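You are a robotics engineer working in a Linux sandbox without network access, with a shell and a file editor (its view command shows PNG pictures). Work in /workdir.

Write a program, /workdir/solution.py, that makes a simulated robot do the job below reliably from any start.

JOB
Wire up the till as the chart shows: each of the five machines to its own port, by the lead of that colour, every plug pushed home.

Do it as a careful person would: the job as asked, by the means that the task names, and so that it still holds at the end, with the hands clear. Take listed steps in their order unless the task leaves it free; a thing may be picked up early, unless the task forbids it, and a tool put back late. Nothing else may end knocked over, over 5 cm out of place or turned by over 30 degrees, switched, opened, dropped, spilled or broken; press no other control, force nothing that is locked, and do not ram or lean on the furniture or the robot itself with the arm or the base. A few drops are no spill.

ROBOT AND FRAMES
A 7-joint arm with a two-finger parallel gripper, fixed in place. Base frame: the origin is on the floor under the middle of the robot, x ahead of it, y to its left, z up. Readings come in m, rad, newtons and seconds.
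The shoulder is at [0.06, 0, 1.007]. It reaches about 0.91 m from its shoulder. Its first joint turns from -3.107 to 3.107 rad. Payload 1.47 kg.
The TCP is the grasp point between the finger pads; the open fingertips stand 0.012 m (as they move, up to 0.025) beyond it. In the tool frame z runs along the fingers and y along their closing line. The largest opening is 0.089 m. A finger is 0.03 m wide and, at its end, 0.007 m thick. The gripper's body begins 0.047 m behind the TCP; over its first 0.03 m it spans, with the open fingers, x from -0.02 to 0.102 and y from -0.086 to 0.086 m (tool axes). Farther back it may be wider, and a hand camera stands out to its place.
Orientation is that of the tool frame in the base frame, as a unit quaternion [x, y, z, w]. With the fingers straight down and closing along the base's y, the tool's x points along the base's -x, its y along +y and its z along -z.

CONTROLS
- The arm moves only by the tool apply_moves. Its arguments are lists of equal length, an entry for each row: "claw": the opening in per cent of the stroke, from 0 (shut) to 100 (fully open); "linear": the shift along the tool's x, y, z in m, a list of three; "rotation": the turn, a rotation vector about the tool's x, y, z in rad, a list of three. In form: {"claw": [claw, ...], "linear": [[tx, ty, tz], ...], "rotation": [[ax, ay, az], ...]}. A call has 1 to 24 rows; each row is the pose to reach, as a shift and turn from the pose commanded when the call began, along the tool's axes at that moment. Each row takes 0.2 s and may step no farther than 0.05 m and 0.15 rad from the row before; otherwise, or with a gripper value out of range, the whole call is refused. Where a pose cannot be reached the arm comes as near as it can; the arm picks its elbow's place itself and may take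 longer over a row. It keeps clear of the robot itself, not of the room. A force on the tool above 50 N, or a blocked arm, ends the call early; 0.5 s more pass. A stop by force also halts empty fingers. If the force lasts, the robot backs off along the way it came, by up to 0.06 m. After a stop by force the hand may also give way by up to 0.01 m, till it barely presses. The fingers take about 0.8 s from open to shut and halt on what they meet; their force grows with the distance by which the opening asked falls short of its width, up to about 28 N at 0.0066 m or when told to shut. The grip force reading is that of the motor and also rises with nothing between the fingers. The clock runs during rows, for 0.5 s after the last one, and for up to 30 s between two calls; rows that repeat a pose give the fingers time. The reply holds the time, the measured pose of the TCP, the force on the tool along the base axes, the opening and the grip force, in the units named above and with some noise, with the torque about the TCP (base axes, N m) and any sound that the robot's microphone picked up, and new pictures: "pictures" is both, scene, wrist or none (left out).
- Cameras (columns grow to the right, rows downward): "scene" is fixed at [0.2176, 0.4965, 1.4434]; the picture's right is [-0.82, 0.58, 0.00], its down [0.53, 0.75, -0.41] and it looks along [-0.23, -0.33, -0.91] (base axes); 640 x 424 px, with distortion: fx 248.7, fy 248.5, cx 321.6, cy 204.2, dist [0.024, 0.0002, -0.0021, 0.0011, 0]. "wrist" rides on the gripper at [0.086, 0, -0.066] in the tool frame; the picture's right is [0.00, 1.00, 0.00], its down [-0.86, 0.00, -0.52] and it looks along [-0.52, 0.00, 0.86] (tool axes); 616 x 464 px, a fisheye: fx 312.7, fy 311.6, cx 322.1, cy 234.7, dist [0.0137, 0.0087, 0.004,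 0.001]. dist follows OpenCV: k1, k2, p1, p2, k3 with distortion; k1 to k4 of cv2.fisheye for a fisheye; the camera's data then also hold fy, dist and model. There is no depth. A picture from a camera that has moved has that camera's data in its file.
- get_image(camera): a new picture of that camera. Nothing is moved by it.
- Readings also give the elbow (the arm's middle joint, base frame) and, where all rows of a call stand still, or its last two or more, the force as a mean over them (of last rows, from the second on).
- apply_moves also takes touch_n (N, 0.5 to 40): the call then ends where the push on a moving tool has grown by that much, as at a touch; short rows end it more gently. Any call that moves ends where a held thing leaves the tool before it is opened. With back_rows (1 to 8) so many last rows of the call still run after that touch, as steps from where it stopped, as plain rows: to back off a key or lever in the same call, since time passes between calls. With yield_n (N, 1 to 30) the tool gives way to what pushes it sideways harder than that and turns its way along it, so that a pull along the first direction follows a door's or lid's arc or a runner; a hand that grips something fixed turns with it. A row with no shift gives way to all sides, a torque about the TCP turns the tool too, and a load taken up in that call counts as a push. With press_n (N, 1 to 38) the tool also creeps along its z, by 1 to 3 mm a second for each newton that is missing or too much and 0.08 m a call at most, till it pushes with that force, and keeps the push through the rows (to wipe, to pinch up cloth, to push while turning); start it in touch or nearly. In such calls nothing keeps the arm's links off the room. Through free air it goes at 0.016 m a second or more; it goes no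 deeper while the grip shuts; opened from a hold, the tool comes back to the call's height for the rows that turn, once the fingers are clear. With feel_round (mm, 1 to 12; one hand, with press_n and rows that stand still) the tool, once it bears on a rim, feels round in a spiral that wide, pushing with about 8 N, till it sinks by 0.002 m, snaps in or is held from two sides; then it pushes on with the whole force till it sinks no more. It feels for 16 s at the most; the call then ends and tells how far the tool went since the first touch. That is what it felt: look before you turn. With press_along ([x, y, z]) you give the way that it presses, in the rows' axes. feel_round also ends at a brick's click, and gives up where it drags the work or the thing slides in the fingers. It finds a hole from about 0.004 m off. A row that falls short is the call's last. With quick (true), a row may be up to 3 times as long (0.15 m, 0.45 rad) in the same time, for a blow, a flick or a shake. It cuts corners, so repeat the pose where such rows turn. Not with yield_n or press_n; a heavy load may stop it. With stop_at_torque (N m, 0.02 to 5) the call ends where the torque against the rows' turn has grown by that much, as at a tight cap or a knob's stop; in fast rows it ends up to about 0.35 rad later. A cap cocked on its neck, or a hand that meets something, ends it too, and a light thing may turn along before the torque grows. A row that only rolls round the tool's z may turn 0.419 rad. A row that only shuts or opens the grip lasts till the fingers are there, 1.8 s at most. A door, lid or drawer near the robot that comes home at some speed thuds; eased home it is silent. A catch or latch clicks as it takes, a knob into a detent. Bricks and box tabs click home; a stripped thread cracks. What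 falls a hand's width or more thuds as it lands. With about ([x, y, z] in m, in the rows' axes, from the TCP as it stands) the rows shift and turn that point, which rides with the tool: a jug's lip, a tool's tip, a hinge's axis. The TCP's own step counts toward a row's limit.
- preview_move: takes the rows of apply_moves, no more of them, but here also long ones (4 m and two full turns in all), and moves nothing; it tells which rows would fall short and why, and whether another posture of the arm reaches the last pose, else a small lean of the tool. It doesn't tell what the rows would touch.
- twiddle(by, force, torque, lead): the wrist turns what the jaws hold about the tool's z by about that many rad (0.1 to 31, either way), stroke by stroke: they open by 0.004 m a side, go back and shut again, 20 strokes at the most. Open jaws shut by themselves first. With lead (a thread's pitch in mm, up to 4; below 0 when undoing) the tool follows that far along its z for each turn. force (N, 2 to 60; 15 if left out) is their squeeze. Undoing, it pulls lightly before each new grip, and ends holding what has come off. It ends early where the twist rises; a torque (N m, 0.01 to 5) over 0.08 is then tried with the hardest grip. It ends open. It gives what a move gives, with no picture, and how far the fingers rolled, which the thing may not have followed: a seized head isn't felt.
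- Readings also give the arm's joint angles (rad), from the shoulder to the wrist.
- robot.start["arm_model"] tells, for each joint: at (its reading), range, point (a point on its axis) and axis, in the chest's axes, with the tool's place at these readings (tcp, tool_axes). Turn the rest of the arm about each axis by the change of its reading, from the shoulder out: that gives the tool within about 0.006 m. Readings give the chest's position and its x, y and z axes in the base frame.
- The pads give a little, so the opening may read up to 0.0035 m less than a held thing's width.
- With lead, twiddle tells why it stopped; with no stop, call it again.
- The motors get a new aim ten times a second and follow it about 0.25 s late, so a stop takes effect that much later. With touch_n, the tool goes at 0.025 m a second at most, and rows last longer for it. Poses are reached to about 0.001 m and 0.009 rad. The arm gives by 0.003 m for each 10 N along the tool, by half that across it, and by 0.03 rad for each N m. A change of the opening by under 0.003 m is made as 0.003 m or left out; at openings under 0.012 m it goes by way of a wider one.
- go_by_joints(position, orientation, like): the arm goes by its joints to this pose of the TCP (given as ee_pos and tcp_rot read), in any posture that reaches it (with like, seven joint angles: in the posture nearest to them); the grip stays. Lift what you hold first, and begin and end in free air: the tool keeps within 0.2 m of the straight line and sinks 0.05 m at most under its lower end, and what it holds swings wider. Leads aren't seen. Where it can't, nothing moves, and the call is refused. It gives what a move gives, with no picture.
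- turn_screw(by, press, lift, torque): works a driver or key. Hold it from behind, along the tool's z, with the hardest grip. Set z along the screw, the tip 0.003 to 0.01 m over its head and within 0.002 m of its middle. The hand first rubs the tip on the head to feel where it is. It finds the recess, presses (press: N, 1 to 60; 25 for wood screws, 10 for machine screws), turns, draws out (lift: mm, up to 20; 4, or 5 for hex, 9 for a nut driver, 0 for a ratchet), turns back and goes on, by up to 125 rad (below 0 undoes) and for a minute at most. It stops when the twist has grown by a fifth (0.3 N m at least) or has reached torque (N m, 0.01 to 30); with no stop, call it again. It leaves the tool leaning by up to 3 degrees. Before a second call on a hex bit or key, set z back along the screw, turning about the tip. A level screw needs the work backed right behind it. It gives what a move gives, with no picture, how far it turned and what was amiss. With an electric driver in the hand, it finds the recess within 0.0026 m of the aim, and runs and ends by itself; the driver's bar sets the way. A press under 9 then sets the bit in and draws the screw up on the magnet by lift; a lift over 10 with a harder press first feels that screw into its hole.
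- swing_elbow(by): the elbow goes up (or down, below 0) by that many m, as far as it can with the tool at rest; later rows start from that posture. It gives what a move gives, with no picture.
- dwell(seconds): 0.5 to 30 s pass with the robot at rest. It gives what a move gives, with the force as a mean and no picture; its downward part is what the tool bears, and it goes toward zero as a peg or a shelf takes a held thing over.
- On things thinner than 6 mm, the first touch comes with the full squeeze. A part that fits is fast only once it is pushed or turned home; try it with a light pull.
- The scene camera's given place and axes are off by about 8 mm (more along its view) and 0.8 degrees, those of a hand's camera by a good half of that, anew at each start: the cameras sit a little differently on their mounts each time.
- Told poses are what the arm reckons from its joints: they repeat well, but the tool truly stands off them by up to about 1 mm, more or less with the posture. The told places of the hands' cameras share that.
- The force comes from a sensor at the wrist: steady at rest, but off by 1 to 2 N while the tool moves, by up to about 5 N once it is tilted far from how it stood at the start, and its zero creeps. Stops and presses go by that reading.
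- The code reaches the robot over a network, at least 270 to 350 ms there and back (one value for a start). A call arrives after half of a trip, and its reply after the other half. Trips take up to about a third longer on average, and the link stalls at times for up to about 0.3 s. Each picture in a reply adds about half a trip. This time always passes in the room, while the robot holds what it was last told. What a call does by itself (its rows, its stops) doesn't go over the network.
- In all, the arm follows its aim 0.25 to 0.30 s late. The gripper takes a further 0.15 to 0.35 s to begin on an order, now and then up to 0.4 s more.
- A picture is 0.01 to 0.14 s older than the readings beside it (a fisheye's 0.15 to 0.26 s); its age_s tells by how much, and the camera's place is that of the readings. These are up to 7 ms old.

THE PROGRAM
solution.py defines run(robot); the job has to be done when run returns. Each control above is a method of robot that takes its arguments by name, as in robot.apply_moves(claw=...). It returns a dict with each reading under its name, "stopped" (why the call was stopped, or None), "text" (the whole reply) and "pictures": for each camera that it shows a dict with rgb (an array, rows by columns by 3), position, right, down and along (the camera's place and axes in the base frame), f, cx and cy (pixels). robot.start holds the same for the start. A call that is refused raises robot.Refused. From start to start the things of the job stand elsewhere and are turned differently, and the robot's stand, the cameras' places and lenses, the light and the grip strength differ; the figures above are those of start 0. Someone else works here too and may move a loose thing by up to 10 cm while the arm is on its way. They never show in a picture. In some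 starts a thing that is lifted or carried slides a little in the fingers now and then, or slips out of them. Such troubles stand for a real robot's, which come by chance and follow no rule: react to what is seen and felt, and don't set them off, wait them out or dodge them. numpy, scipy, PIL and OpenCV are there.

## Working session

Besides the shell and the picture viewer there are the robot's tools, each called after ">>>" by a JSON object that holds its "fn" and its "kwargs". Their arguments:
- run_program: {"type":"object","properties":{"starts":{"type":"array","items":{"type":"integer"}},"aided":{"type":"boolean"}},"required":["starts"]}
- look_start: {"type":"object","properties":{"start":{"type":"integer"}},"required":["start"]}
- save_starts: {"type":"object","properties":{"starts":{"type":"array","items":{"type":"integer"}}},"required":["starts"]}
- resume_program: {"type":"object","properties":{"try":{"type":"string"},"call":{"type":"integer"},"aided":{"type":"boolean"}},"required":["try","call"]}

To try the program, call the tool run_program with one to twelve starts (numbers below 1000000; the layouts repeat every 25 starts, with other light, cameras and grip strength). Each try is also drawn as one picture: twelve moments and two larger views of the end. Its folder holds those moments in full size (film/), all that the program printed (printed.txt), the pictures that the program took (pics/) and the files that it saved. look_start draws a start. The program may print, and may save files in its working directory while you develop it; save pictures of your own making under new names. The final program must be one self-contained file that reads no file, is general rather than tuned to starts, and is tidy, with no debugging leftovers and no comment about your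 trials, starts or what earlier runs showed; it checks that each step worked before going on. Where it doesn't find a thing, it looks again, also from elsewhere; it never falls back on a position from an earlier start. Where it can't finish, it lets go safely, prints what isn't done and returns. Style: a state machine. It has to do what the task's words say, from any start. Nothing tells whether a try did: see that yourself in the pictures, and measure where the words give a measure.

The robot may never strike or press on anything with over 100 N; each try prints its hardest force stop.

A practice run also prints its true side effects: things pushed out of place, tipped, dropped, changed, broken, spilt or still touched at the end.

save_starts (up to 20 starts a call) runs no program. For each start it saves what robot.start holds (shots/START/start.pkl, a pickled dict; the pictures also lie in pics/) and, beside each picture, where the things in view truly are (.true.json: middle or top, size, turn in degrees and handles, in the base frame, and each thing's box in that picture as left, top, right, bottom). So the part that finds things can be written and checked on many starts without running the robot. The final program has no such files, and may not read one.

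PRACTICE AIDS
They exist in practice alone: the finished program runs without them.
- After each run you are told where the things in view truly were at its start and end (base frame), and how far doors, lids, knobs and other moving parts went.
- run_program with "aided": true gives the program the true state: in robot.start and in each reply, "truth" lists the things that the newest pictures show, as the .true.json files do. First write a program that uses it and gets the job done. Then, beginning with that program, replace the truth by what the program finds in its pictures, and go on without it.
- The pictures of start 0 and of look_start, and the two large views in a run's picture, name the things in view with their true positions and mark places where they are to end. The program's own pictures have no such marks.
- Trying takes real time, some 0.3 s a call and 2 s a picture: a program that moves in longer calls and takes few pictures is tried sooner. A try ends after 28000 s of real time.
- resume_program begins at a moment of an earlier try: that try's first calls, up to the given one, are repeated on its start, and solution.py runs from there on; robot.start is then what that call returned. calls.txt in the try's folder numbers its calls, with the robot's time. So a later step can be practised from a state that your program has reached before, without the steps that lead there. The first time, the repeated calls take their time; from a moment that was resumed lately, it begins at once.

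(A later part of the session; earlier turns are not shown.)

```bash
cd /workdir && cat see.py
```

```text
# ---------------------------------------------------------------- finding plugs and cables

CELL = 0.001
CORNER = np.array([-0.52, -0.03])
GRID = np.stack(np.meshgrid(CORNER[0] + CELL * np.arange(1000), CORNER[1] + CELL * np.arange(380), [0.0], indexing="ij"), -1)[:, :, 0]
TABLE, UNSEEN = "table", "unseen"
CODES = {name: code for code, name in enumerate([UNSEEN, TABLE, *LEADS])}
# Each paint's direction in log(red / green) and log(blue / green), counted from the table's colour, and its least strength.
HUES = {"red": ((0.995, 0.1), 0.27), "blue": ((-0.7, 0.715), 0.45), "yellow": ((0.05, -1.0), 0.27), "green": ((-0.96, -0.29), 0.25)}
Plug = namedtuple("Plug", "colour place yaw width score")


def cell_of(place):
    return np.clip(np.rint((place[..., :2] - CORNER) / CELL).astype(int), 0, np.array(GRID.shape[:2]) - 1)


def disc(radius):
    return cv2.getStructuringElement(cv2.MORPH_ELLIPSE, (2 * radius + 1,) * 2)


def unhidden(view):
    """The part of the picture that the hand leaves free."""
    free = np.zeros(view.rgb.shape[:2], np.uint8)
    cv2.circle(free, np.rint(view.c).astype(int).tolist(), int(1.05 * view.f[0]), 1, -1)
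    p, R = view.tool
    for part in hand_parts(view.opening)[4:]:
        cv2.fillConvexPoly(free, cv2.convexHull(np.rint(view.project(p + part @ R.T)).astype(np.int32)), 0)
    free[-20:] = 0
    return cv2.erode(free, disc(4), borderValue=0)


class Map:
    """What a view shows at a level above the table, cell by cell: a lead's colour, the table, or nothing."""

    def __init__(self, view, level=PLUG_HEIGHT / 2):
        self.eye, self.level = view.p, level
        points = GRID + level * UP
        s, d = GRID[..., 0], GRID[..., 1]
        seen = (view.sample(unhidden(view), points, cv2.INTER_NEAREST) > 0) & (d > 0.005)
        seen &= np.linalg.norm(points - view.p, axis=2) < 1.9 * (view.p[2] - level)
        light = np.log(cv2.GaussianBlur(view.sample(view.rgb, points).astype(np.float32), (0, 0), 0.6) + 8)
        light -= np.median(light[seen & (abs(s) < 0.4) & (d < 0.28)], axis=0)
        tint = light[..., (0, 2)] - light[..., 1:2]
        bright = light.mean(2)
        self.codes = np.full(seen.shape, CODES[TABLE], np.uint8)
        for colour, (hue, least) in HUES.items():
            self.codes[tint @ hue > np.maximum(least, 0.88 * np.linalg.norm(tint, axis=2))] = CODES[colour]
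        plain = self.codes == CODES[TABLE]
        ground = np.where(seen & plain & (bright > -0.7), bright, 0.0)
        dark = cv2.medianBlur(np.clip(128 + 100 * ground, 0, 255).astype(np.uint8), 45) / 100 - 1.28 - bright
        black = (cv2.erode(plain.astype(np.uint8), disc(2)) > 0) & (dark > 0.15) & (dark + tint @ (-1.2, 1.8) > 0.62)
        self.codes[black | plain & (dark > 0.6) & (cv2.dilate(black.astype(np.uint8), disc(2)) > 0)] = CODES["black"]
        bare = seen & (np.linalg.norm(tint, axis=2) < 0.08) & (bright > -0.6)
        _, parts, stats, _ = cv2.connectedComponentsWithStats(cv2.morphologyEx(bare.astype(np.uint8), cv2.MORPH_OPEN, disc(4)))
        top = np.isin(parts, np.unique(parts[(parts > 0) & (abs(s) < 0.39) & (d < 0.29)]))
        hull = cv2.convexHull(np.argwhere(top | (abs(s) < 0.39) & (d < 0.28))[:, ::-1].astype(np.int32))
        self.codes[~seen | (cv2.fillConvexPoly(np.zeros(seen.shape, np.uint8), hull, 1) == 0)] = CODES[UNSEEN]

    def at(self, places):
        cells = cell_of(places)
        return self.codes[cells[..., 0], cells[..., 1]]

    def shadow_of(self, points):
        """Where points above or below the level show on it."""
        return self.eye + (points - self.eye) * ((self.level - self.eye[2]) / (points[:, 2] - self.eye[2]))[:, None]

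    def blot(self, box):
        """Marks what a box hides as unseen."""
        corners = np.array([(s, d, h) for s in box[0:2] for d in box[2:4] for h in box[4:6]])
        outline = cv2.convexHull(cell_of(self.shadow_of(corners))[:, ::-1].astype(np.int32))
        cv2.fillConvexPoly(self.codes, outline, CODES[UNSEEN])
        cv2.polylines(self.codes, [outline], True, CODES[UNSEEN], 4)

    def fill_in(self, other):
        self.codes = np.where(self.codes == CODES[UNSEEN], other.codes, self.codes)

    def evidence(self, colour):
        return (self.codes == CODES[colour]).astype(np.float32) - (self.codes == CODES[TABLE])

    def fit_plug(self, colour, guess, yaws, width, reach=12):
        """The plug whose outline best fits the colour near a guess."""
        half, size = 40, 81
        i, j = cell_of(guess)
        patch = np.pad(self.evidence(colour), half + reach)[i:i + size + 2 * reach, j:j + size + 2 * reach]
        middle = GRID[i, j] + self.level * UP

        def outline(yaw, back, front, across, high):
            corners = [heading(yaw) * a + heading(yaw + np.pi / 2) * b + UP * c
                       for a in (back, front) for b in (-across / 2, across / 2) for c in (-high / 2, high / 2)]
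            cells = (self.shadow_of(middle + corners) - middle)[:, 1::-1] / CELL + half
            fine = cv2.fillConvexPoly(np.zeros((4 * size, 4 * size), np.float32), cv2.convexHull(np.rint(4 * cells + 1.5).astype(np.int32)), 1.0)
            return cv2.resize(fine, (size, size), interpolation=cv2.INTER_AREA)

        best = Plug(colour, middle, 0.0, width, -1.0)
        for yaw in yaws:
            body = outline(yaw, -PLUG_LENGTH / 2, PLUG_LENGTH / 2, width, PLUG_HEIGHT - 0.002)
            tail = outline(yaw, -0.038, -0.019, 0.002, 0.002)
            rim = cv2.dilate(body, disc(4)) * (1 - body) * (1 - outline(yaw, -0.03, 0.0, 0.009, 0.006))
            weight = 0.85 * (body - rim) / (body.sum() + rim.sum()) + 0.15 * tail / tail.sum()
            scores = cv2.matchTemplate(patch, weight, cv2.TM_CCORR)
            if scores.max() > best.score:
                shift = np.array(np.unravel_index(scores.argmax(), scores.shape)) - reach
                best = Plug(colour, middle + np.r_[shift * CELL, 0], yaw, width, scores.max())
        return best

    def plugs(self, colour):
        """The plugs of a colour that lie at the level."""
        mask = cv2.morphologyEx((self.codes == CODES[colour]).astype(np.uint8), cv2.MORPH_CLOSE, disc(2))
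        _, _, stats, centres = cv2.connectedComponentsWithStats(cv2.morphologyEx(mask, cv2.MORPH_OPEN, disc(4)))
        found = []
        for stat, centre in zip(stats[1:], centres[1:]):
            if 100 < stat[4] < 1500:
                rough = self.fit_plug(colour, CORNER + centre[::-1] * CELL, np.arange(-np.pi, np.pi, np.pi / 12), LEADS[colour].width)
                found.append(self.fit_plug(colour, rough.place, rough.yaw + np.arange(-0.21, 0.22, 0.03), rough.width, 3))
        return [plug for plug in found if plug.score > 0.45]

    def cable(self, plug):
        """Points along the cable behind a plug, 6 mm apart, each with the yaw that leads back towards the plug."""
        own = cv2.blur((self.codes == CODES[plug.colour]).astype(np.float32), (3, 3))
        turns, ahead = np.linspace(-0.4, 0.4, 17), np.arange(1, 21)[:, None] * CELL
        place, yaw, points = plug.place - heading(plug.yaw) * PLUG_LENGTH / 2, plug.yaw, []
        while len(points) < 50:
            support = [own[tuple(cell_of(place - ahead * heading(yaw + turn)).T)].mean() - 0.1 * abs(turn) for turn in turns]
            if max(support) < 0.15 and len(points) > 4:
                break
            yaw += turns[np.argmax(support)]
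            place = place - 0.006 * heading(yaw)
            points.append((place, yaw))
        return points

    def crowded(self, colour, place, yaw, length, width):
        """Whether another lead shows where the fingers would stand, on either side of a thing of this length and width."""
        beside = width / 2 + np.arange(0, 14) * CELL
        a, b = np.meshgrid(np.arange(-length / 2, length / 2, CELL), np.r_[-beside, beside])
        codes = self.at(place + a[..., None] * heading(yaw) + b[..., None] * heading(yaw + np.pi / 2))
        return ((codes > CODES[TABLE]) & (codes != CODES[colour])).sum() > 20

    def free_spot(self, near, colour=TABLE, allowed=True):
        """A place with room round it, close to near. Only the given colour may lie there."""
        free = (self.codes == CODES[TABLE]) | (self.codes == CODES[colour])
        room = cv2.distanceTransform(cv2.morphologyEx(free.astype(np.uint8), cv2.MORPH_CLOSE, disc(1)), cv2.DIST_L2, 3) * CELL
        allowed = allowed & (abs(GRID[..., 0] + 0.02) < 0.38) & (abs(GRID[..., 1] - 0.165) < 0.08)
        merit = np.minimum(room, 0.038) - 0.12 * distance(GRID, near) - 1.0 * ~allowed
        return GRID[np.unravel_index(merit.argmax(), merit.shape)]

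    def seat_gap(self, port):
        """How far the plug in a port stands out from home, or None if there is no plug. For a map at the ports' level."""
        i, j = cell_of(np.array([port.s, 0.0]))
        widths = (self.codes[i - 18:i + 19, j:j + 60] == CODES[port.colour]).sum(0)
        body = np.percentile(widths[17:28], 75)
        if body < 0.85 * LEADS[port.colour].width / CELL:
            return None
        # The plug's back is where the width drops to that of the cable's sleeve.
        wide = np.clip((widths[27:48] - SLEEVE_WIDTH / CELL) / (body - SLEEVE_WIDTH / CELL) * 2 - 0.5, 0, 1)
        gap = (26.5 + np.maximum.accumulate(wide[::-1]).sum()) * CELL - PLUG_LENGTH
        return gap if gap < LEADS[port.colour].nose else None


class Scene:
    """What some views show: the gap of each plug in a port, the loose plugs by colour, and a map of the table."""

    def __init__(self, views, ports):
        self.views, self.gaps = views, {}
        raised = [Map(view, PORT_HEIGHT) for view in views] if ports else []
        for port in ports:
            near = sorted((m for m in raised if abs(m.eye[0] - port.s) < 0.21), key=lambda m: abs(m.eye[0] - port.s))
            gaps = [gap for gap in (m.seat_gap(port) for m in near) if gap is not None]
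            if gaps:
                self.gaps[port] = gaps[0]
        maps = [self.map_of(view) for view in views]
        self.loose = {colour: self.best_plugs(maps, colour) for colour in LEADS}
        self.table = maps[0]
        self.table.codes = np.max([table.codes for table in maps], axis=0)

    def map_of(self, view):
        """A map of the table without the plugs that sit in ports."""
        table = Map(view)
        for port in self.gaps:
            table.blot(seated_box(port))
        return table

    def free_ends(self, colour):
        return sum(port.colour == colour and port not in self.gaps for port in PORTS)

    def best_plugs(self, maps, colour):
        if not self.free_ends(colour):
            return []
        sightings = [(plug.score - 0.5 * distance(plug.place, table.eye), plug) for table in maps for plug in table.plugs(colour)]
        plugs = []
        for _, plug in sorted(sightings, key=lambda sighting: -sighting[0]):
            if all(distance(plug.place, other.place) > 0.025 for other in plugs):
                plugs.append(plug)
        return plugs[:self.free_ends(colour)]

    def obstacles(self):
        return MACHINES + [seated_box(port) for port in self.gaps]
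```

```bash
cd /workdir && cat arm.py && cat dev.py
```

```text
# ---------------------------------------------------------------- the arm

class Arm:
    """The robot, moved and read in the row's frame."""

    def __init__(self, robot):
        self.robot, self.reply = robot, robot.start
        self.row, self.mount = BASE, np.zeros(6)
        self.shoulder = np.array(robot.start["arm_model"]["point"][0]) + robot.start["chest position"]
        self.claw = 100.0

    def bearing(self, place):
        """The yaw in which a place lies from the shoulder."""
        return yaw_of(place - self.row.from_base(self.shoulder, np.eye(3))[0])

    def unwound(self, yaw, place):
        """The same yaw, counted so that the wrist's last joint stays within its range at that place."""
        return self.bearing(place) + wrap(yaw - self.bearing(place))

    @property
    def tool(self):
        return self.row.from_base(np.array(self.reply["ee_pos"]), Rotation.from_quat(self.reply["tcp_rot"]).as_matrix())

    @property
    def pose(self):
        p, R = self.tool
        yaw, roll, lean = Rotation.from_matrix(R @ FINGERS_DOWN.T).as_euler("ZYX")
        return np.r_[p, self.unwound(yaw, p), -lean, -roll]

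    @property
    def force(self):
        return self.row.axes.T @ self.reply.get("mean force", self.reply["force"])

    def jump(self, pose):
        """Goes to a pose by the joints, into the posture with the elbow up."""
        p, R = self.row.to_base(pose[:3], tool_axes(*pose[3:]))
        bearing = self.bearing(pose[:3])
        like = [wrap(self.row.yaw + bearing), 0.3, 0.0, 2.0, 0.0, 0.9, bearing - pose[3]]
        self.reply = self.robot.go_by_joints(position=p.tolist(), orientation=Rotation.from_matrix(R).as_quat().tolist(), like=like)

    def move(self, *poses, step=0.035, rest=1, **options):
        """Goes through the poses and tells whether it got to the last one."""
        path, last = [], self.pose
        for pose in poses:
            change = pose - last
            rows = int(max(np.linalg.norm(change[:3]) / step, np.linalg.norm(change[3:]) / 0.12)) + 1
            path += [last + change * k / rows for k in range(1, rows + 1)]
            last = pose
        path += [last] * rest
        while path:
            part, path = (path[:20], path[20:]) if len(path) > 24 else (path, [])
            p, R = self.tool
            self.reply = self.robot.apply_moves(
                claw=[self.claw] * len(part), linear=[(R.T @ (pose[:3] - p)).tolist() for pose in part],
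                rotation=[rotvec(R.T @ tool_axes(*pose[3:])).tolist() for pose in part], **options)
            if self.reply["stopped"] or "out of reach" in self.reply["text"]:
                return False
        return True

    def stand(self, rows, **options):
        self.reply = self.robot.apply_moves(claw=[self.claw] * rows, linear=[[0, 0, 0]] * rows, rotation=[[0, 0, 0]] * rows, **options)

    def aim_fingers(self, opening):
        """Sets the opening that the fingers take during the next move."""
        self.claw = 100 * opening / STROKE

    def set_fingers(self, opening):
        self.aim_fingers(opening)
        self.stand(4)

    def press(self, way, newtons, rows, **options):
        self.stand(rows, press_n=newtons, press_along=(self.tool[1].T @ way).tolist(), **options)

    def look(self):
        self.reply = {**self.reply, **self.robot.get_image(camera="wrist")}
        return View(self.reply, self.row, self.mount)



# ======== development hooks ========
import pickle,time,traceback,sys
LOG=[]; ARM=[]; OUTF=open('log.txt','w'); SUMMARY=[]
def say(*a): print(*a,file=OUTF,flush=True)
def _swivel(r):
    q=r['joint angles']; return 'q3 %.1f q4 %.1f q7 %.1f'%(q[2],q[3],q[6])
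class Spy:
    def __init__(s,robot): s.r=robot; s.n=0; s.start=robot.start; s.Refused=robot.Refused; s.last=robot.start
    def __getattr__(s,name):
        def call(**kw):
            f=sys._getframe(1); tags=[]
            while f and len(tags)<3:
                if f.f_code.co_name not in ('move','stand','run','run0','look','call','wrapped'): tags.append(f.f_code.co_name)
                f=f.f_back
                if f and f.f_code.co_name in('run0','run'): break
            try: o=getattr(s.r,name)(**kw)
            except Exception as e: say('REFUSED',name,e); SUMMARY.append('REFUSED'); raise
            s.n+=1; s.last=m={**s.last,**o} if name=='get_image' else o
            arm=ARM[0]; old=arm.reply; arm.reply=m
            opts=' '.join(f'{k}={v}' for k,v in kw.items() if k in('touch_n','press_n','feel_round'))
            if o.get('pictures'):
                LOG.append(dict(m,call=s.n,tag='/'.join(tags),row=np.r_[arm.row.origin,arm.row.yaw],mount=arm.mount,pictures={k:dict(v,rgb=cv2.imencode('.png',v['rgb'])[1]) for k,v in o['pictures'].items()})); say('#%d pic%d %s'%(s.n,len(LOG)-1,'/'.join(tags)))
                if 'truth' in m and JOB[0].scene: say('   TRUE',' '.join('%s(%d,%d,%d,%d%s)'%(c[:3],*(p*1000).round(),np.degrees(y),'' if abs(t['tilt']-90)<4 else ' t%d'%t['tilt']) for c,p,y,t in true_plugs(m,arm.row) if p[1]>0.0175 or p[2]<0.03))
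            if name!='get_image':
                po=arm.pose
                say('#%d %s t%.0f'%(s.n,'/'.join(tags),m['time_s']),(po[:3]*1000).round(1).tolist(),po[3:].round(2).tolist(),'F',arm.force.round(1).tolist(),'w%.1f'%(m['grip_width']*1000),_swivel(m),opts,('STOP '+o['stopped'].replace('the force on the tool changed by as much as was asked','touch').split('; the commanded')[0][:90]) if o.get('stopped') else '',('rel %s'%((po-JOB[0].pose_in_port(0))[:3]*1000).round(1).tolist()) if {'push','find_socket'}&set(tags) else '')
                for l in o['text'].split('\n'):
                    if l.split(':')[0] not in ('time_s','ee_pos','tcp_rot','force','mean force','moment','grip_width','grasp_force','joint angles','elbow','chest position','chest axes',"joints allow a turn about the tool's z of",'truth','stopped') and not l.startswith(('stopped in row','taken')): say('      ',l[:200])
            arm.reply=old
            return o
        return call
JOB=[]
_init=Job.__init__
def _init2(self,robot): _init(self,robot); ARM[:]=[self.arm]; JOB[:]=[self]
Job.__init__=_init2
def _fmt(p): return '%s(%d,%d,%d|%.2f)'%(p.colour[:3],*(p.place[:2]*1000).round(),np.degrees(p.yaw),p.score)
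def _wrap(name):
    fn=getattr(Job,name)
    def wrapped(self):
        if name=='choose':
            say('   SEEN',' '.join(_fmt(p) for c in LEADS for p in self.scene.loose[c]),'GAPS',' '.join('%s/%s:%.1f'%(p.machine[:4],p.colour[:3],g*1000) for p,g in self.scene.gaps.items()),'row',self.arm.row.origin.round(4),self.arm.mount.round(4) if not self.filled else '')
        elif name!='survey':
            say('=====',name,(self.port.machine,self.port.colour) if self.port else '',_fmt(self.plug) if self.plug else '')
            if name=='inspect' and (not SUMMARY or getattr(self,'_lp',None)!=self.port): SUMMARY.append('| %s/%s'%(self.port.machine[:4],self.port.colour[:3])); self._lp=self.port
            if name not in('inspect','carry','find_socket','let_go','find_row','fit_row','feel_table'): SUMMARY.append(name)
        return fn(self)
    setattr(Job,name,wrapped)
for _n in 'find_row fit_row feel_table survey choose search inspect rake tug pick carry find_socket regrip let_go lay_down recover finish'.split():
    if hasattr(Job,_n): _wrap(_n)
def true_plugs(reply,row):
    out=[]
    for t in reply.get('truth',[]):
        if t['name'].endswith(' plug'):
            out.append((t['name'][:-5],row.from_base(np.array(t['centre']),np.eye(3))[0],wrap(np.radians(t['yaw']+90)-row.yaw),t))
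    return out
run0=run
def run(robot):
    spy=Spy(robot)
    try: run0(spy)
    except Exception: traceback.print_exc(file=sys.stdout); traceback.print_exc(file=OUTF)
    finally:
        pickle.dump(dict(log=LOG,mount=ARM[0].mount,row=np.r_[ARM[0].row.origin,ARM[0].row.yaw]),open('log.pkl','wb'))
        print(' '.join(SUMMARY),'t=%d'%spy.last['time_s']); OUTF.flush()
```

```bash
cd /workdir && cat job.py
```

```text
# ---------------------------------------------------------------- the job

OVERVIEW = np.array([0.0, 0.19, 0.30, 0.0, 0.3, 0.0])
CALIBRATION_POSES = np.array([(0.2, 0.11, 0.15, 2.4, -0.3, 0.0), (-0.2, 0.11, 0.15, 2.0, -0.3, 0.0), (0.18, 0.16, 0.14, 0.0, 0.5, -0.3),
                              (0.05, 0.11, 0.14, -2.0, -0.3, 0.0), (-0.1, 0.11, 0.18, -2.0, 0.3, 0.3)])
SURVEY_POSES = [pose_placing(CAMERA, np.array([s, 0.07, 0.31]), 0.0, 0.18) for s in (0.19, -0.19)]
SEARCH_POSES = [pose_placing(CAMERA, np.array([s, 0.14, 0.24]), 0.0, 0.25) for s in (0.28, 0.0, -0.28)]
CARRY_HEIGHT = 0.064
HOME_GAP = 0.0025
TRIES_IN_A_ROW, MOST_TRIES = 5, 15


def grasp_pose(place, yaw, lean):
    """The hand's pose for a plug whose middle is at this place: it holds the plug low and leaves its front free."""
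    R = tool_axes(yaw, lean, 0.0)
    toe, heel = R @ [FINGER_WIDTH / 2, 0, FINGER_TIP], R @ [-FINGER_WIDTH / 2, 0, FINGER_TIP]
    return np.r_[place + heading(yaw) * (0.010 - toe @ heading(yaw)) + UP * (0.0012 - PLUG_HEIGHT / 2 - heel[2]), yaw, lean, 0.0]


def at_height(place, height):
    return np.r_[place[:2], height]


class Job:
    """The state machine: each state is a method that gives the next state."""

    def __init__(self, robot):
        self.robot, self.arm = robot, Arm(robot)
        self.tries = Counter()
        self.port_views = []      # the views to which the row is fitted
        self.scene = None         # the latest survey
        self.filled = set()       # the ports that a plug was put into
        self.port = self.plug = self.table = None
        self.last_step = None     # what was last done about the port in hand
        self.grip_offset = 0.0    # how much higher than planned the fingers hold the plug

    def attempt(self, what, most):
        self.tries[what] += 1
        return self.tries[what] <= most

    @property
    def lead(self):
        return LEADS[self.port.colour]

    def holds_plug(self):
        return self.arm.claw == 0 and abs(self.arm.reply["grip_width"] - self.lead.width) < 0.002

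    def pose_on_table(self, place, yaw):
        return grasp_pose(at_height(place, PLUG_HEIGHT / 2), self.arm.unwound(yaw, place), self.port.lean)

    def pose_in_air(self, place, yaw):
        return grasp_pose(at_height(place, CARRY_HEIGHT), yaw, self.port.lean)

    def pose_in_port(self, gap):
        return grasp_pose(port_place(self.port) + OUT * (PLUG_LENGTH / 2 + gap) + UP * self.grip_offset, 0.0, self.port.lean)

    def within_lead(self):
        """The cells of the map that the plug can reach without pulling at the lead's other end."""
        other = partner(self.port)
        return other not in self.scene.gaps or distance(GRID, port_place(other) + OUT * 0.05) < self.lead.length - 0.09

    # Getting the bearings.

    def find_row(self):
        arm = self.arm
        first, _ = spot_row(View(self.robot.start, BASE, arm.mount))
        around = [Row(0.6 * np.cos(yaw), 0.6 * np.sin(yaw), USUAL_TABLE_HEIGHT, yaw) for yaw in (0.8, 0.0, -0.8, -1.6, 1.6)]
        for arm.row in ([first] if first else []) + around:
            try:
                arm.jump(OVERVIEW)
            except self.robot.Refused:
                continue
            view = arm.look()
            view.place(BASE, arm.mount)
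            row, score = spot_row(view)
            if score > 4.5:
                arm.row = row
                return self.fit_row
        return self.finish

    def fit_row(self):
        arm = self.arm
        for pose in CALIBRATION_POSES:
            arm.move(shifted(pose, OUT * 0.02 * self.tries["fit"]))
            self.port_views.append(arm.look())
        fit = calibrate(self.port_views, arm.row, arm.mount, 0.01, (0.02, 0.006, 0.003))
        if not fit:
            arm.move(OVERVIEW)
            return self.find_row if self.attempt("fit", 2) else self.finish
        arm.row, arm.mount = fit
        self.look_over_table()
        return self.feel_table

    def feel_table(self):
        arm = self.arm
        spot = self.scene.table.free_spot(np.array([0.1 * self.tries["feel"], 0.15]))
        pose = pose_placing(np.array([0, 0, FINGER_TIP]), spot, 0.0)
        arm.aim_fingers(0.0)
        arm.move(shifted(pose, UP * 0.1), shifted(pose, UP * 0.02))
        touched = not arm.move(shifted(pose, -UP * 0.005), step=0.002, touch_n=2)
        rise = arm.pose[2] - pose[2] + 0.0004
        arm.move(shifted(pose, UP * 0.1))
        if touched and abs(rise) < 0.0025:
            row = Row(*(arm.row.origin + UP * rise), arm.row.yaw)
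            arm.row, arm.mount = calibrate(self.port_views, row, arm.mount, 1e-5, (0.003,)) or (row, arm.mount)
        elif self.attempt("feel", 2):
            self.look_over_table()
            return self.feel_table
        return self.survey

    # Deciding what to do next.

    def look_over_table(self):
        arm = self.arm
        near, far = sorted(SURVEY_POSES, key=lambda pose: abs(pose[0] - arm.pose[0]))
        arm.aim_fingers(STROKE)
        arm.move(near)
        first = arm.look()
        arm.jump(far)
        self.scene = Scene([first, arm.look()], self.filled)

    def survey(self):
        self.look_over_table()
        return self.choose

    def open_ports(self):
        return [port for port in PORTS if not self.scene or self.scene.gaps.get(port, np.inf) > HOME_GAP]

    def choose(self):
        """Finishes a lead that is begun, else takes the one nearest to the machines; the machine's end comes first."""
        scene = self.scene

        def rank(port):
            out = np.mean([plug.place[1] for plug in scene.loose[port.colour]] or 1.0)
            return self.tries[port] // TRIES_IN_A_ROW, scene.free_ends(port.colour), out, port.machine == "till"

        ports = [port for port in self.open_ports() if self.tries[port] < MOST_TRIES]
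        if not ports:
            return self.finish
        port = min(ports, key=rank)
        if port in scene.gaps:
            following = self.regrip
        elif len(scene.loose[port.colour]) < scene.free_ends(port.colour) and len(scene.views) == len(SURVEY_POSES):
            return self.search
        elif scene.loose[port.colour]:
            self.plug = max(scene.loose[port.colour], key=lambda plug: plug.place[0] * (port.s - partner(port).s))
            following = self.inspect
        else:
            self.tries[port] += TRIES_IN_A_ROW
            return self.survey
        self.tries[port] += 1
        if port != self.port:
            self.port, self.last_step = port, None
        return following

    def search(self):
        arm, views = self.arm, list(self.scene.views)
        for pose in sorted(SEARCH_POSES, key=lambda pose: abs(pose[0] - arm.pose[0])):
            arm.move(pose)
            views.append(arm.look())
        self.scene = Scene(views, self.filled)
        return self.choose

    def inspect(self):
        """Looks at the plug from close by, and decides whether the fingers have room round it."""
        arm, colour = self.arm, self.port.colour
        for _ in range(3):
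            expected = self.plug
            above = shifted(self.pose_on_table(expected.place, expected.yaw), UP * 0.1)
            arm.move(shifted(above, OUT * max(0.10 - above[1], 0.0)))
            self.table = self.scene.map_of(arm.look())
            plugs = [plug for plug in self.table.plugs(colour) if distance(plug.place, expected.place) < 0.12]
            if not plugs:
                return self.survey
            plug = self.plug = max(plugs, key=lambda plug: plug.score - 4 * distance(plug.place, expected.place))
            if distance(plug.place, expected.place) < 0.02 and abs(wrap(plug.yaw - expected.yaw)) < 0.4:
                break
        self.table.fill_in(self.scene.table)
        if clearance(self.pose_on_table(plug.place, plug.yaw), self.lead.width + 0.010, self.scene.obstacles()) < 0.003:
            return self.rake
        crowded = self.table.crowded(colour, plug.place, plug.yaw, 0.044, self.lead.width)
        if self.last_step == "fumble" or crowded and self.last_step != "tug":
            return self.tug
        return self.pick

    # Making room round a plug.

    def rake_pose(self):
        """A pose with the shut fingers between the cable and the machines, or None."""
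        obstacles = self.scene.obstacles()
        for place, yaw in self.table.cable(self.plug)[3:14]:
            side, edge = np.copysign(1.0, np.sin(yaw)), np.array([place[0], max(place[1] - 0.010, 0.017), 0.0015])
            for roll in np.arange(0.0, 0.8, 0.05) if place[1] - edge[1] > 0.003 and abs(np.sin(yaw)) > 0.6 else []:
                pose = pose_placing(np.array([0, -side * FINGER_THICKNESS, FINGER_TIP]), edge, side * np.pi / 2, 0.0, -side * roll)
                way = [shifted(pose, -tool_axes(*pose[3:])[:, 2] * back) for back in (0.0, 0.03)]
                if min(clearance(step, 0.0, obstacles) for step in way) > 0.002:
                    return pose
        return None

    def rake(self):
        """Sweeps the cable, and the plug with it, away from the machines."""
        arm, pose = self.arm, self.rake_pose()
        if pose is None or self.last_step == "rake":
            return self.tug
        self.last_step, back = "rake", -tool_axes(*pose[3:])[:, 2]
        arm.aim_fingers(0.0)
        arm.move(shifted(pose, back * 0.1 + OUT * 0.02), shifted(pose, back * 0.03))
        arm.move(pose, step=0.004, touch_n=3)
        arm.move(shifted(arm.pose, OUT * (max(0.08 - self.plug.place[1], 0.02) + 0.006)), step=0.005, touch_n=4)
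        arm.move(shifted(arm.pose, UP * 0.12))
        return self.survey

    def pinch_pose(self):
        """A pose with the fingers astride a free stretch of the cable, or None."""
        obstacles = self.scene.obstacles()
        for place, yaw in self.table.cable(self.plug)[3:]:
            if not self.table.crowded(self.port.colour, place, yaw, FINGER_WIDTH + 0.004, 0.002):
                pose = pose_placing(np.array([0, 0, FINGER_TIP]), at_height(place, 0.0006), self.arm.unwound(yaw, place))
                if clearance(pose, 0.014, obstacles) > 0.003:
                    return pose
        return None

    def tug(self):
        """Takes the cable by a free stretch and moves the plug to where it has room."""
        arm, plug, pose = self.arm, self.plug, self.pinch_pose()
        self.last_step = "tug"
        if pose is None:
            return self.inspect if self.attempt((self.port, "pinch"), 5) else self.survey
        draw = -heading(pose[3]) * 0.04
        spot = self.table.free_spot(plug.place + draw, plug.colour, self.within_lead())
        arm.aim_fingers(0.014)
        arm.move(shifted(pose, UP * 0.1), shifted(pose, UP * 0.025))
        arm.move(pose, step=0.004, touch_n=3)
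        arm.set_fingers(0.0)
        if arm.reply["grip_width"] > 0.001:
            end = shifted(pose, at_height(spot - plug.place, 0.0))
            way = [shifted(pose, draw + UP * 0.003), shifted(pose, draw + UP * 0.025), shifted(end, UP * 0.025)]
            arm.move(*[step for step in way if clearance(step, 0.014, self.scene.obstacles()) > 0.002] or [pose], touch_n=6)
            arm.move(shifted(arm.pose, -UP * (arm.pose[2] - pose[2] - 0.004)), step=0.004, touch_n=3)
        arm.set_fingers(0.014)
        arm.move(shifted(arm.pose, UP * 0.1))
        return self.survey

    # Taking a plug to its port.

    def pick(self):
        arm, pose, opening = self.arm, self.pose_on_table(self.plug.place, self.plug.yaw), self.lead.width + 0.010
        arm.aim_fingers(opening)
        arm.move(shifted(pose, UP * 0.1), shifted(pose, UP * 0.025))
        arm.move(pose, step=0.004, touch_n=3)
        self.grip_offset = arm.pose[2] - pose[2]
        if self.grip_offset < 0.005 and distance(arm.pose, pose) < 0.003:
            arm.set_fingers(0.0)
            if self.holds_plug():
                self.last_step = "pick"
                return self.carry
            arm.set_fingers(opening)
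        self.last_step = "fumble"
        arm.move(shifted(pose, UP * 0.1))
        return self.survey

    def carry(self):
        arm, port, place = self.arm, self.port, self.plug.place
        start, yaw = arm.pose, arm.pose[3]
        clear = OUT * max(0.065 - place[1], 0.0)
        way = [shifted(start, clear + UP * 0.015), self.pose_in_air(place + clear, yaw)]
        others = [plug.place for plug in self.scene.loose[port.colour] if distance(plug.place, place) > 0.12]
        if others and port.machine != "till":
            # Drawing the lead out first leaves its other end lying in front of the till.
            span = np.sqrt(self.lead.length ** 2 - (CARRY_HEIGHT - PLUG_HEIGHT / 2) ** 2 - (0.22 - max(others[0][1], 0.12)) ** 2)
            place = np.array([np.clip(0.02 + np.copysign(span, port.s), -0.44, 0.40), 0.22, 0.0])
            yaw = arm.unwound(yaw_of(place - others[0]), place)
            way.append(self.pose_in_air(place, yaw))
        before = self.pose_in_port(self.lead.nose + 0.008)
        way += [self.pose_in_air(np.array([(place[0] + port.s) / 2, max(0.1, place[1] / 2 + 0.02)]), 0.3 * yaw),
                shifted(before, UP * (CARRY_HEIGHT - PORT_HEIGHT))]
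        if arm.move(*way, touch_n=6) and arm.move(before, step=0.004, touch_n=5) and self.holds_plug():
            return self.find_socket
        return self.lay_down

    def find_socket(self):
        arm = self.arm
        for spiral in (4, 7):
            arm.move(self.pose_in_port(0.0), step=0.003, touch_n=3)
            arm.press(-OUT, 10, 3, feel_round=spiral)
            if self.push():
                return self.let_go
            arm.move(shifted(arm.pose, OUT * 0.015), self.pose_in_port(self.lead.nose + 0.008), step=0.004, touch_n=12)
            if not self.holds_plug():
                break
        return self.lay_down

    def push(self):
        """Pushes the plug home and tells whether it snapped in or holds against a light pull."""
        arm = self.arm
        for newtons in (24, 34):
            if "snap" not in arm.reply["text"]:
                arm.press(-OUT, newtons, 8)
        snapped = "snap" in arm.reply["text"]
        arm.move(shifted(arm.pose, arm.force * 0.00012), rest=2)
        if snapped:
            return True
        depth = arm.pose[1]
        arm.press(OUT, 4, 6)
        return arm.pose[1] - depth < 0.002 and self.holds_plug()

    def regrip(self):
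        """Takes hold of a plug that stands out of its port, and pushes it again."""
        arm, self.grip_offset = self.arm, 0.0
        pose = self.pose_in_port(self.scene.gaps[self.port])
        arm.aim_fingers(self.lead.width + 0.008)
        arm.move(shifted(pose, UP * 0.08 + OUT * 0.05), shifted(pose, UP * 0.025))
        if arm.move(pose, step=0.004, touch_n=3):
            arm.set_fingers(0.0)
            if not self.holds_plug():
                self.filled.discard(self.port)
            elif not self.push():
                arm.move(shifted(pose, OUT * 0.02), step=0.004, touch_n=12)
                return self.lay_down
        return self.let_go

    def let_go(self):
        arm = self.arm
        if self.holds_plug():
            self.filled.add(self.port)
        arm.set_fingers(self.lead.width + 0.008)
        arm.move(shifted(arm.pose, UP * 0.02 + OUT * 0.004), shifted(arm.pose, UP * 0.06 + OUT * 0.03))
        return self.survey

    def lay_down(self):
        """Puts a plug that is still in the hand on a free spot of the table."""
        arm = self.arm
        self.filled.discard(self.port)
        if arm.reply["grip_width"] > 0.008:
            here, yaw = arm.pose[:3], arm.pose[3]
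            spot = self.scene.table.free_spot(here, self.port.colour, self.within_lead())
            arm.move(self.pose_in_air(here + OUT * 0.02, yaw), self.pose_in_air(spot, yaw), touch_n=6)
            fall = arm.pose[2] - self.pose_on_table(spot, yaw)[2] - self.grip_offset
            arm.move(shifted(arm.pose, -UP * fall), step=0.004, touch_n=3)
        arm.set_fingers(self.lead.width + 0.010)
        arm.move(shifted(arm.pose, UP * 0.08 + OUT * 0.01))
        return self.survey

    # Ending.

    def recover(self):
        """Goes on after a call that the robot refused."""
        if not self.scene or not self.attempt("refusal", 8):
            return self.finish
        return self.lay_down if self.port and self.holds_plug() else self.survey

    def finish(self):
        for port in self.open_ports():
            print(f"Not done: the {port.colour} lead is not home in the {port.machine}.")
        if not self.open_ports():
            print("All five machines are wired to the till.")


def run(robot):
    job = Job(robot)
    state = job.find_row
    while state:
        try:
            state = state()
        except robot.Refused:
            state = job.recover
```

```bash
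cd /workdir && cat cl.sh pr.sh show.py t6.py t7.py t8.py; ls runs runs/011_start8; ./pr.sh 011 8 | sed -n 1,140p | cut -c1-230
```

```text
#!/bin/bash
# compact log: cl.sh RUN START
./pr.sh $1 $2 | grep -v 'look_over_table' | awk '/^   TRUE/{if($0==last)next; last=$0} {print}' | sed -E 's/ row \[.*//; s/ q3 [-0-9.]+ q4 [-0-9.]+ q7 [-0-9.]+//; s/stopped in row/r/; s/it sank and bears again, or is held from two sides/sank/; s/, /,/g; s/-0\.0([],])/0\1/g' | grep -v -e 'the tool went' -e 'stops so far'
#!/bin/bash
cat /workdir/runs/$(printf %03d $1)_start$2/log.txt
import sys,glob,pickle,numpy as np,cv2
from mont import mont
def load(run,st):
    L=pickle.load(open(f'runs/{int(run):03d}_start{st}/log.pkl','rb'))
    return L
def dec(l):
    return dict(l,pictures={k:dict(v,rgb=cv2.imdecode(v['rgb'],1)) for k,v in l['pictures'].items()})
if __name__=='__main__':
    L=load(sys.argv[1],sys.argv[2])['log']; ids=[]
    for a in sys.argv[5:]:
        if '-' in a[1:]: x,y=a.split('-'); ids+=range(int(x),int(y)+1)
        else: ids.append(int(a))
    mont([np.ascontiguousarray(dec(L[i])['pictures']['wrist']['rgb'][...,::-1]) for i in ids],'v/a.png',int(sys.argv[3]),float(sys.argv[4]),[f"{i} {L[i]['tag']}" for i in ids])
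exec(open('geo.py').read()); exec(open('see.py').read()); exec(open('arm.py').read()); exec(open('job.py').read())
import pickle
src=open('core.py').read(); exec(src[src.index('class Kinematics'):src.index('class View')])
rows=pickle.load(open('rows.pkl','rb'))
t=open('t1.py').read(); exec(t[t.index('def ik'):t.index("if __name__")])
for st in range(25):
    S=pickle.load(open(f'shots/{st}/start.pkl','rb'))
    row=Row(*rows[st][1],0.74,rows[st][2]); K=Kinematics(S)
    r,sc=spot_row(View(S,BASE,np.zeros(6)))
    print(st,round(sc,1),round(row.yaw,2),[f(ik(K,row,p)) for p in [OVERVIEW]+SURVEY_POSES+SEARCH_POSES])
print(S['arm_model']['range'])
# offline check of Scene / cable / free_spot on logged pictures
import sys,time
exec(open('geo.py').read()); exec(open('see.py').read()); exec(open('arm.py').read()); exec(open('job.py').read())
from show import load,dec
from mont import mont
PAL=np.array([(60,60,60),(200,200,200),(0,0,255),(255,0,0),(0,220,255),(0,160,0),(0,0,0)],np.uint8)
def px(p): c=(p[:2]-CORNER)/CELL; return (int(999-c[0]),int(c[1]))
def draw(m,plugs=()):
    im=PAL[m.codes].transpose(1,0,2)[:,::-1].copy()
    for p in plugs:
        cv2.arrowedLine(im,px(p.place),px(p.place+heading(p.yaw)*0.03),(255,0,255),1); cv2.putText(im,'%.2f'%p.score,px(p.place+OUT*0.03),0,0.45,(128,0,128))
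        for q,y in m.cable(p): cv2.circle(im,px(q),1,(255,255,255),-1)
        cv2.circle(im,px(m.free_spot(p.place-heading(p.yaw)*0.04,p.colour)),5,PAL[CODES[p.colour]].tolist(),1)
    return im
if __name__=='__main__':
    L=load(sys.argv[1],sys.argv[2]); ims=[]
    for a in sys.argv[3:]:
        vs=[View(dec(L['log'][int(i)]),Row(*L['row']),L['mount']) for i in a.split(',')]
        t0=time.time(); S=Scene(vs,set(PORTS)); print(a,round(time.time()-t0,2),{p.machine[:4]+p.colour[:3]:round(g*1000,1) for p,g in S.gaps.items()})
        ims.append(draw(S.table,[p for c in LEADS for p in S.loose[c]]))
    mont(ims,'v/a.png',2,1.0)
import sys
exec(open('geo.py').read()); exec(open('see.py').read())
from show import load,dec
def truth(l,row):
    return [(t['name'][:-5],row.from_base(np.array(t['centre']),np.eye(3))[0],wrap(np.radians(t['yaw']+90)-row.yaw),t) for t in l['truth'] if t['name'].endswith(' plug')]
if __name__=='__main__':
  L=load(sys.argv[1],sys.argv[2]); row=Row(*L['row'])
  for port in PORTS:
    o=[]
    for i,l in enumerate(L['log']):
        if 'survey' not in l['tag']: continue
        T=[t for t in truth(l,row) if t[0]==port.colour and abs(t[1][0]-port.s)<0.005 and t[1][2]>0.03]
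        v=View(dec(l),row,L['mount'])
        if T and abs(v.p[0]-port.s)<0.21:
            g=Map(v,PORT_HEIGHT).seat_gap(port); o.append('%d:%.1f/%s'%(i,T[0][1][1]*1000,'-' if g is None else '%.1f'%(g*1000)))
    print(port.machine,port.colour,' '.join(o))
  print([t[3] for t in truth(L['log'][111],row) if t[0]=='black'])
runs:
002_start1
004_start11
005_start11
006_start9
007_start9
008_start9
009_start22
010_start15
010_start22
011_start14
011_start22
011_start24
011_start8

runs/011_start8:
calls.txt
film
film.png
log.pkl
log.txt
pics
printed.txt
solution.pycat: /workdir/runs/009_start8/log.txt: No such file or directory
```

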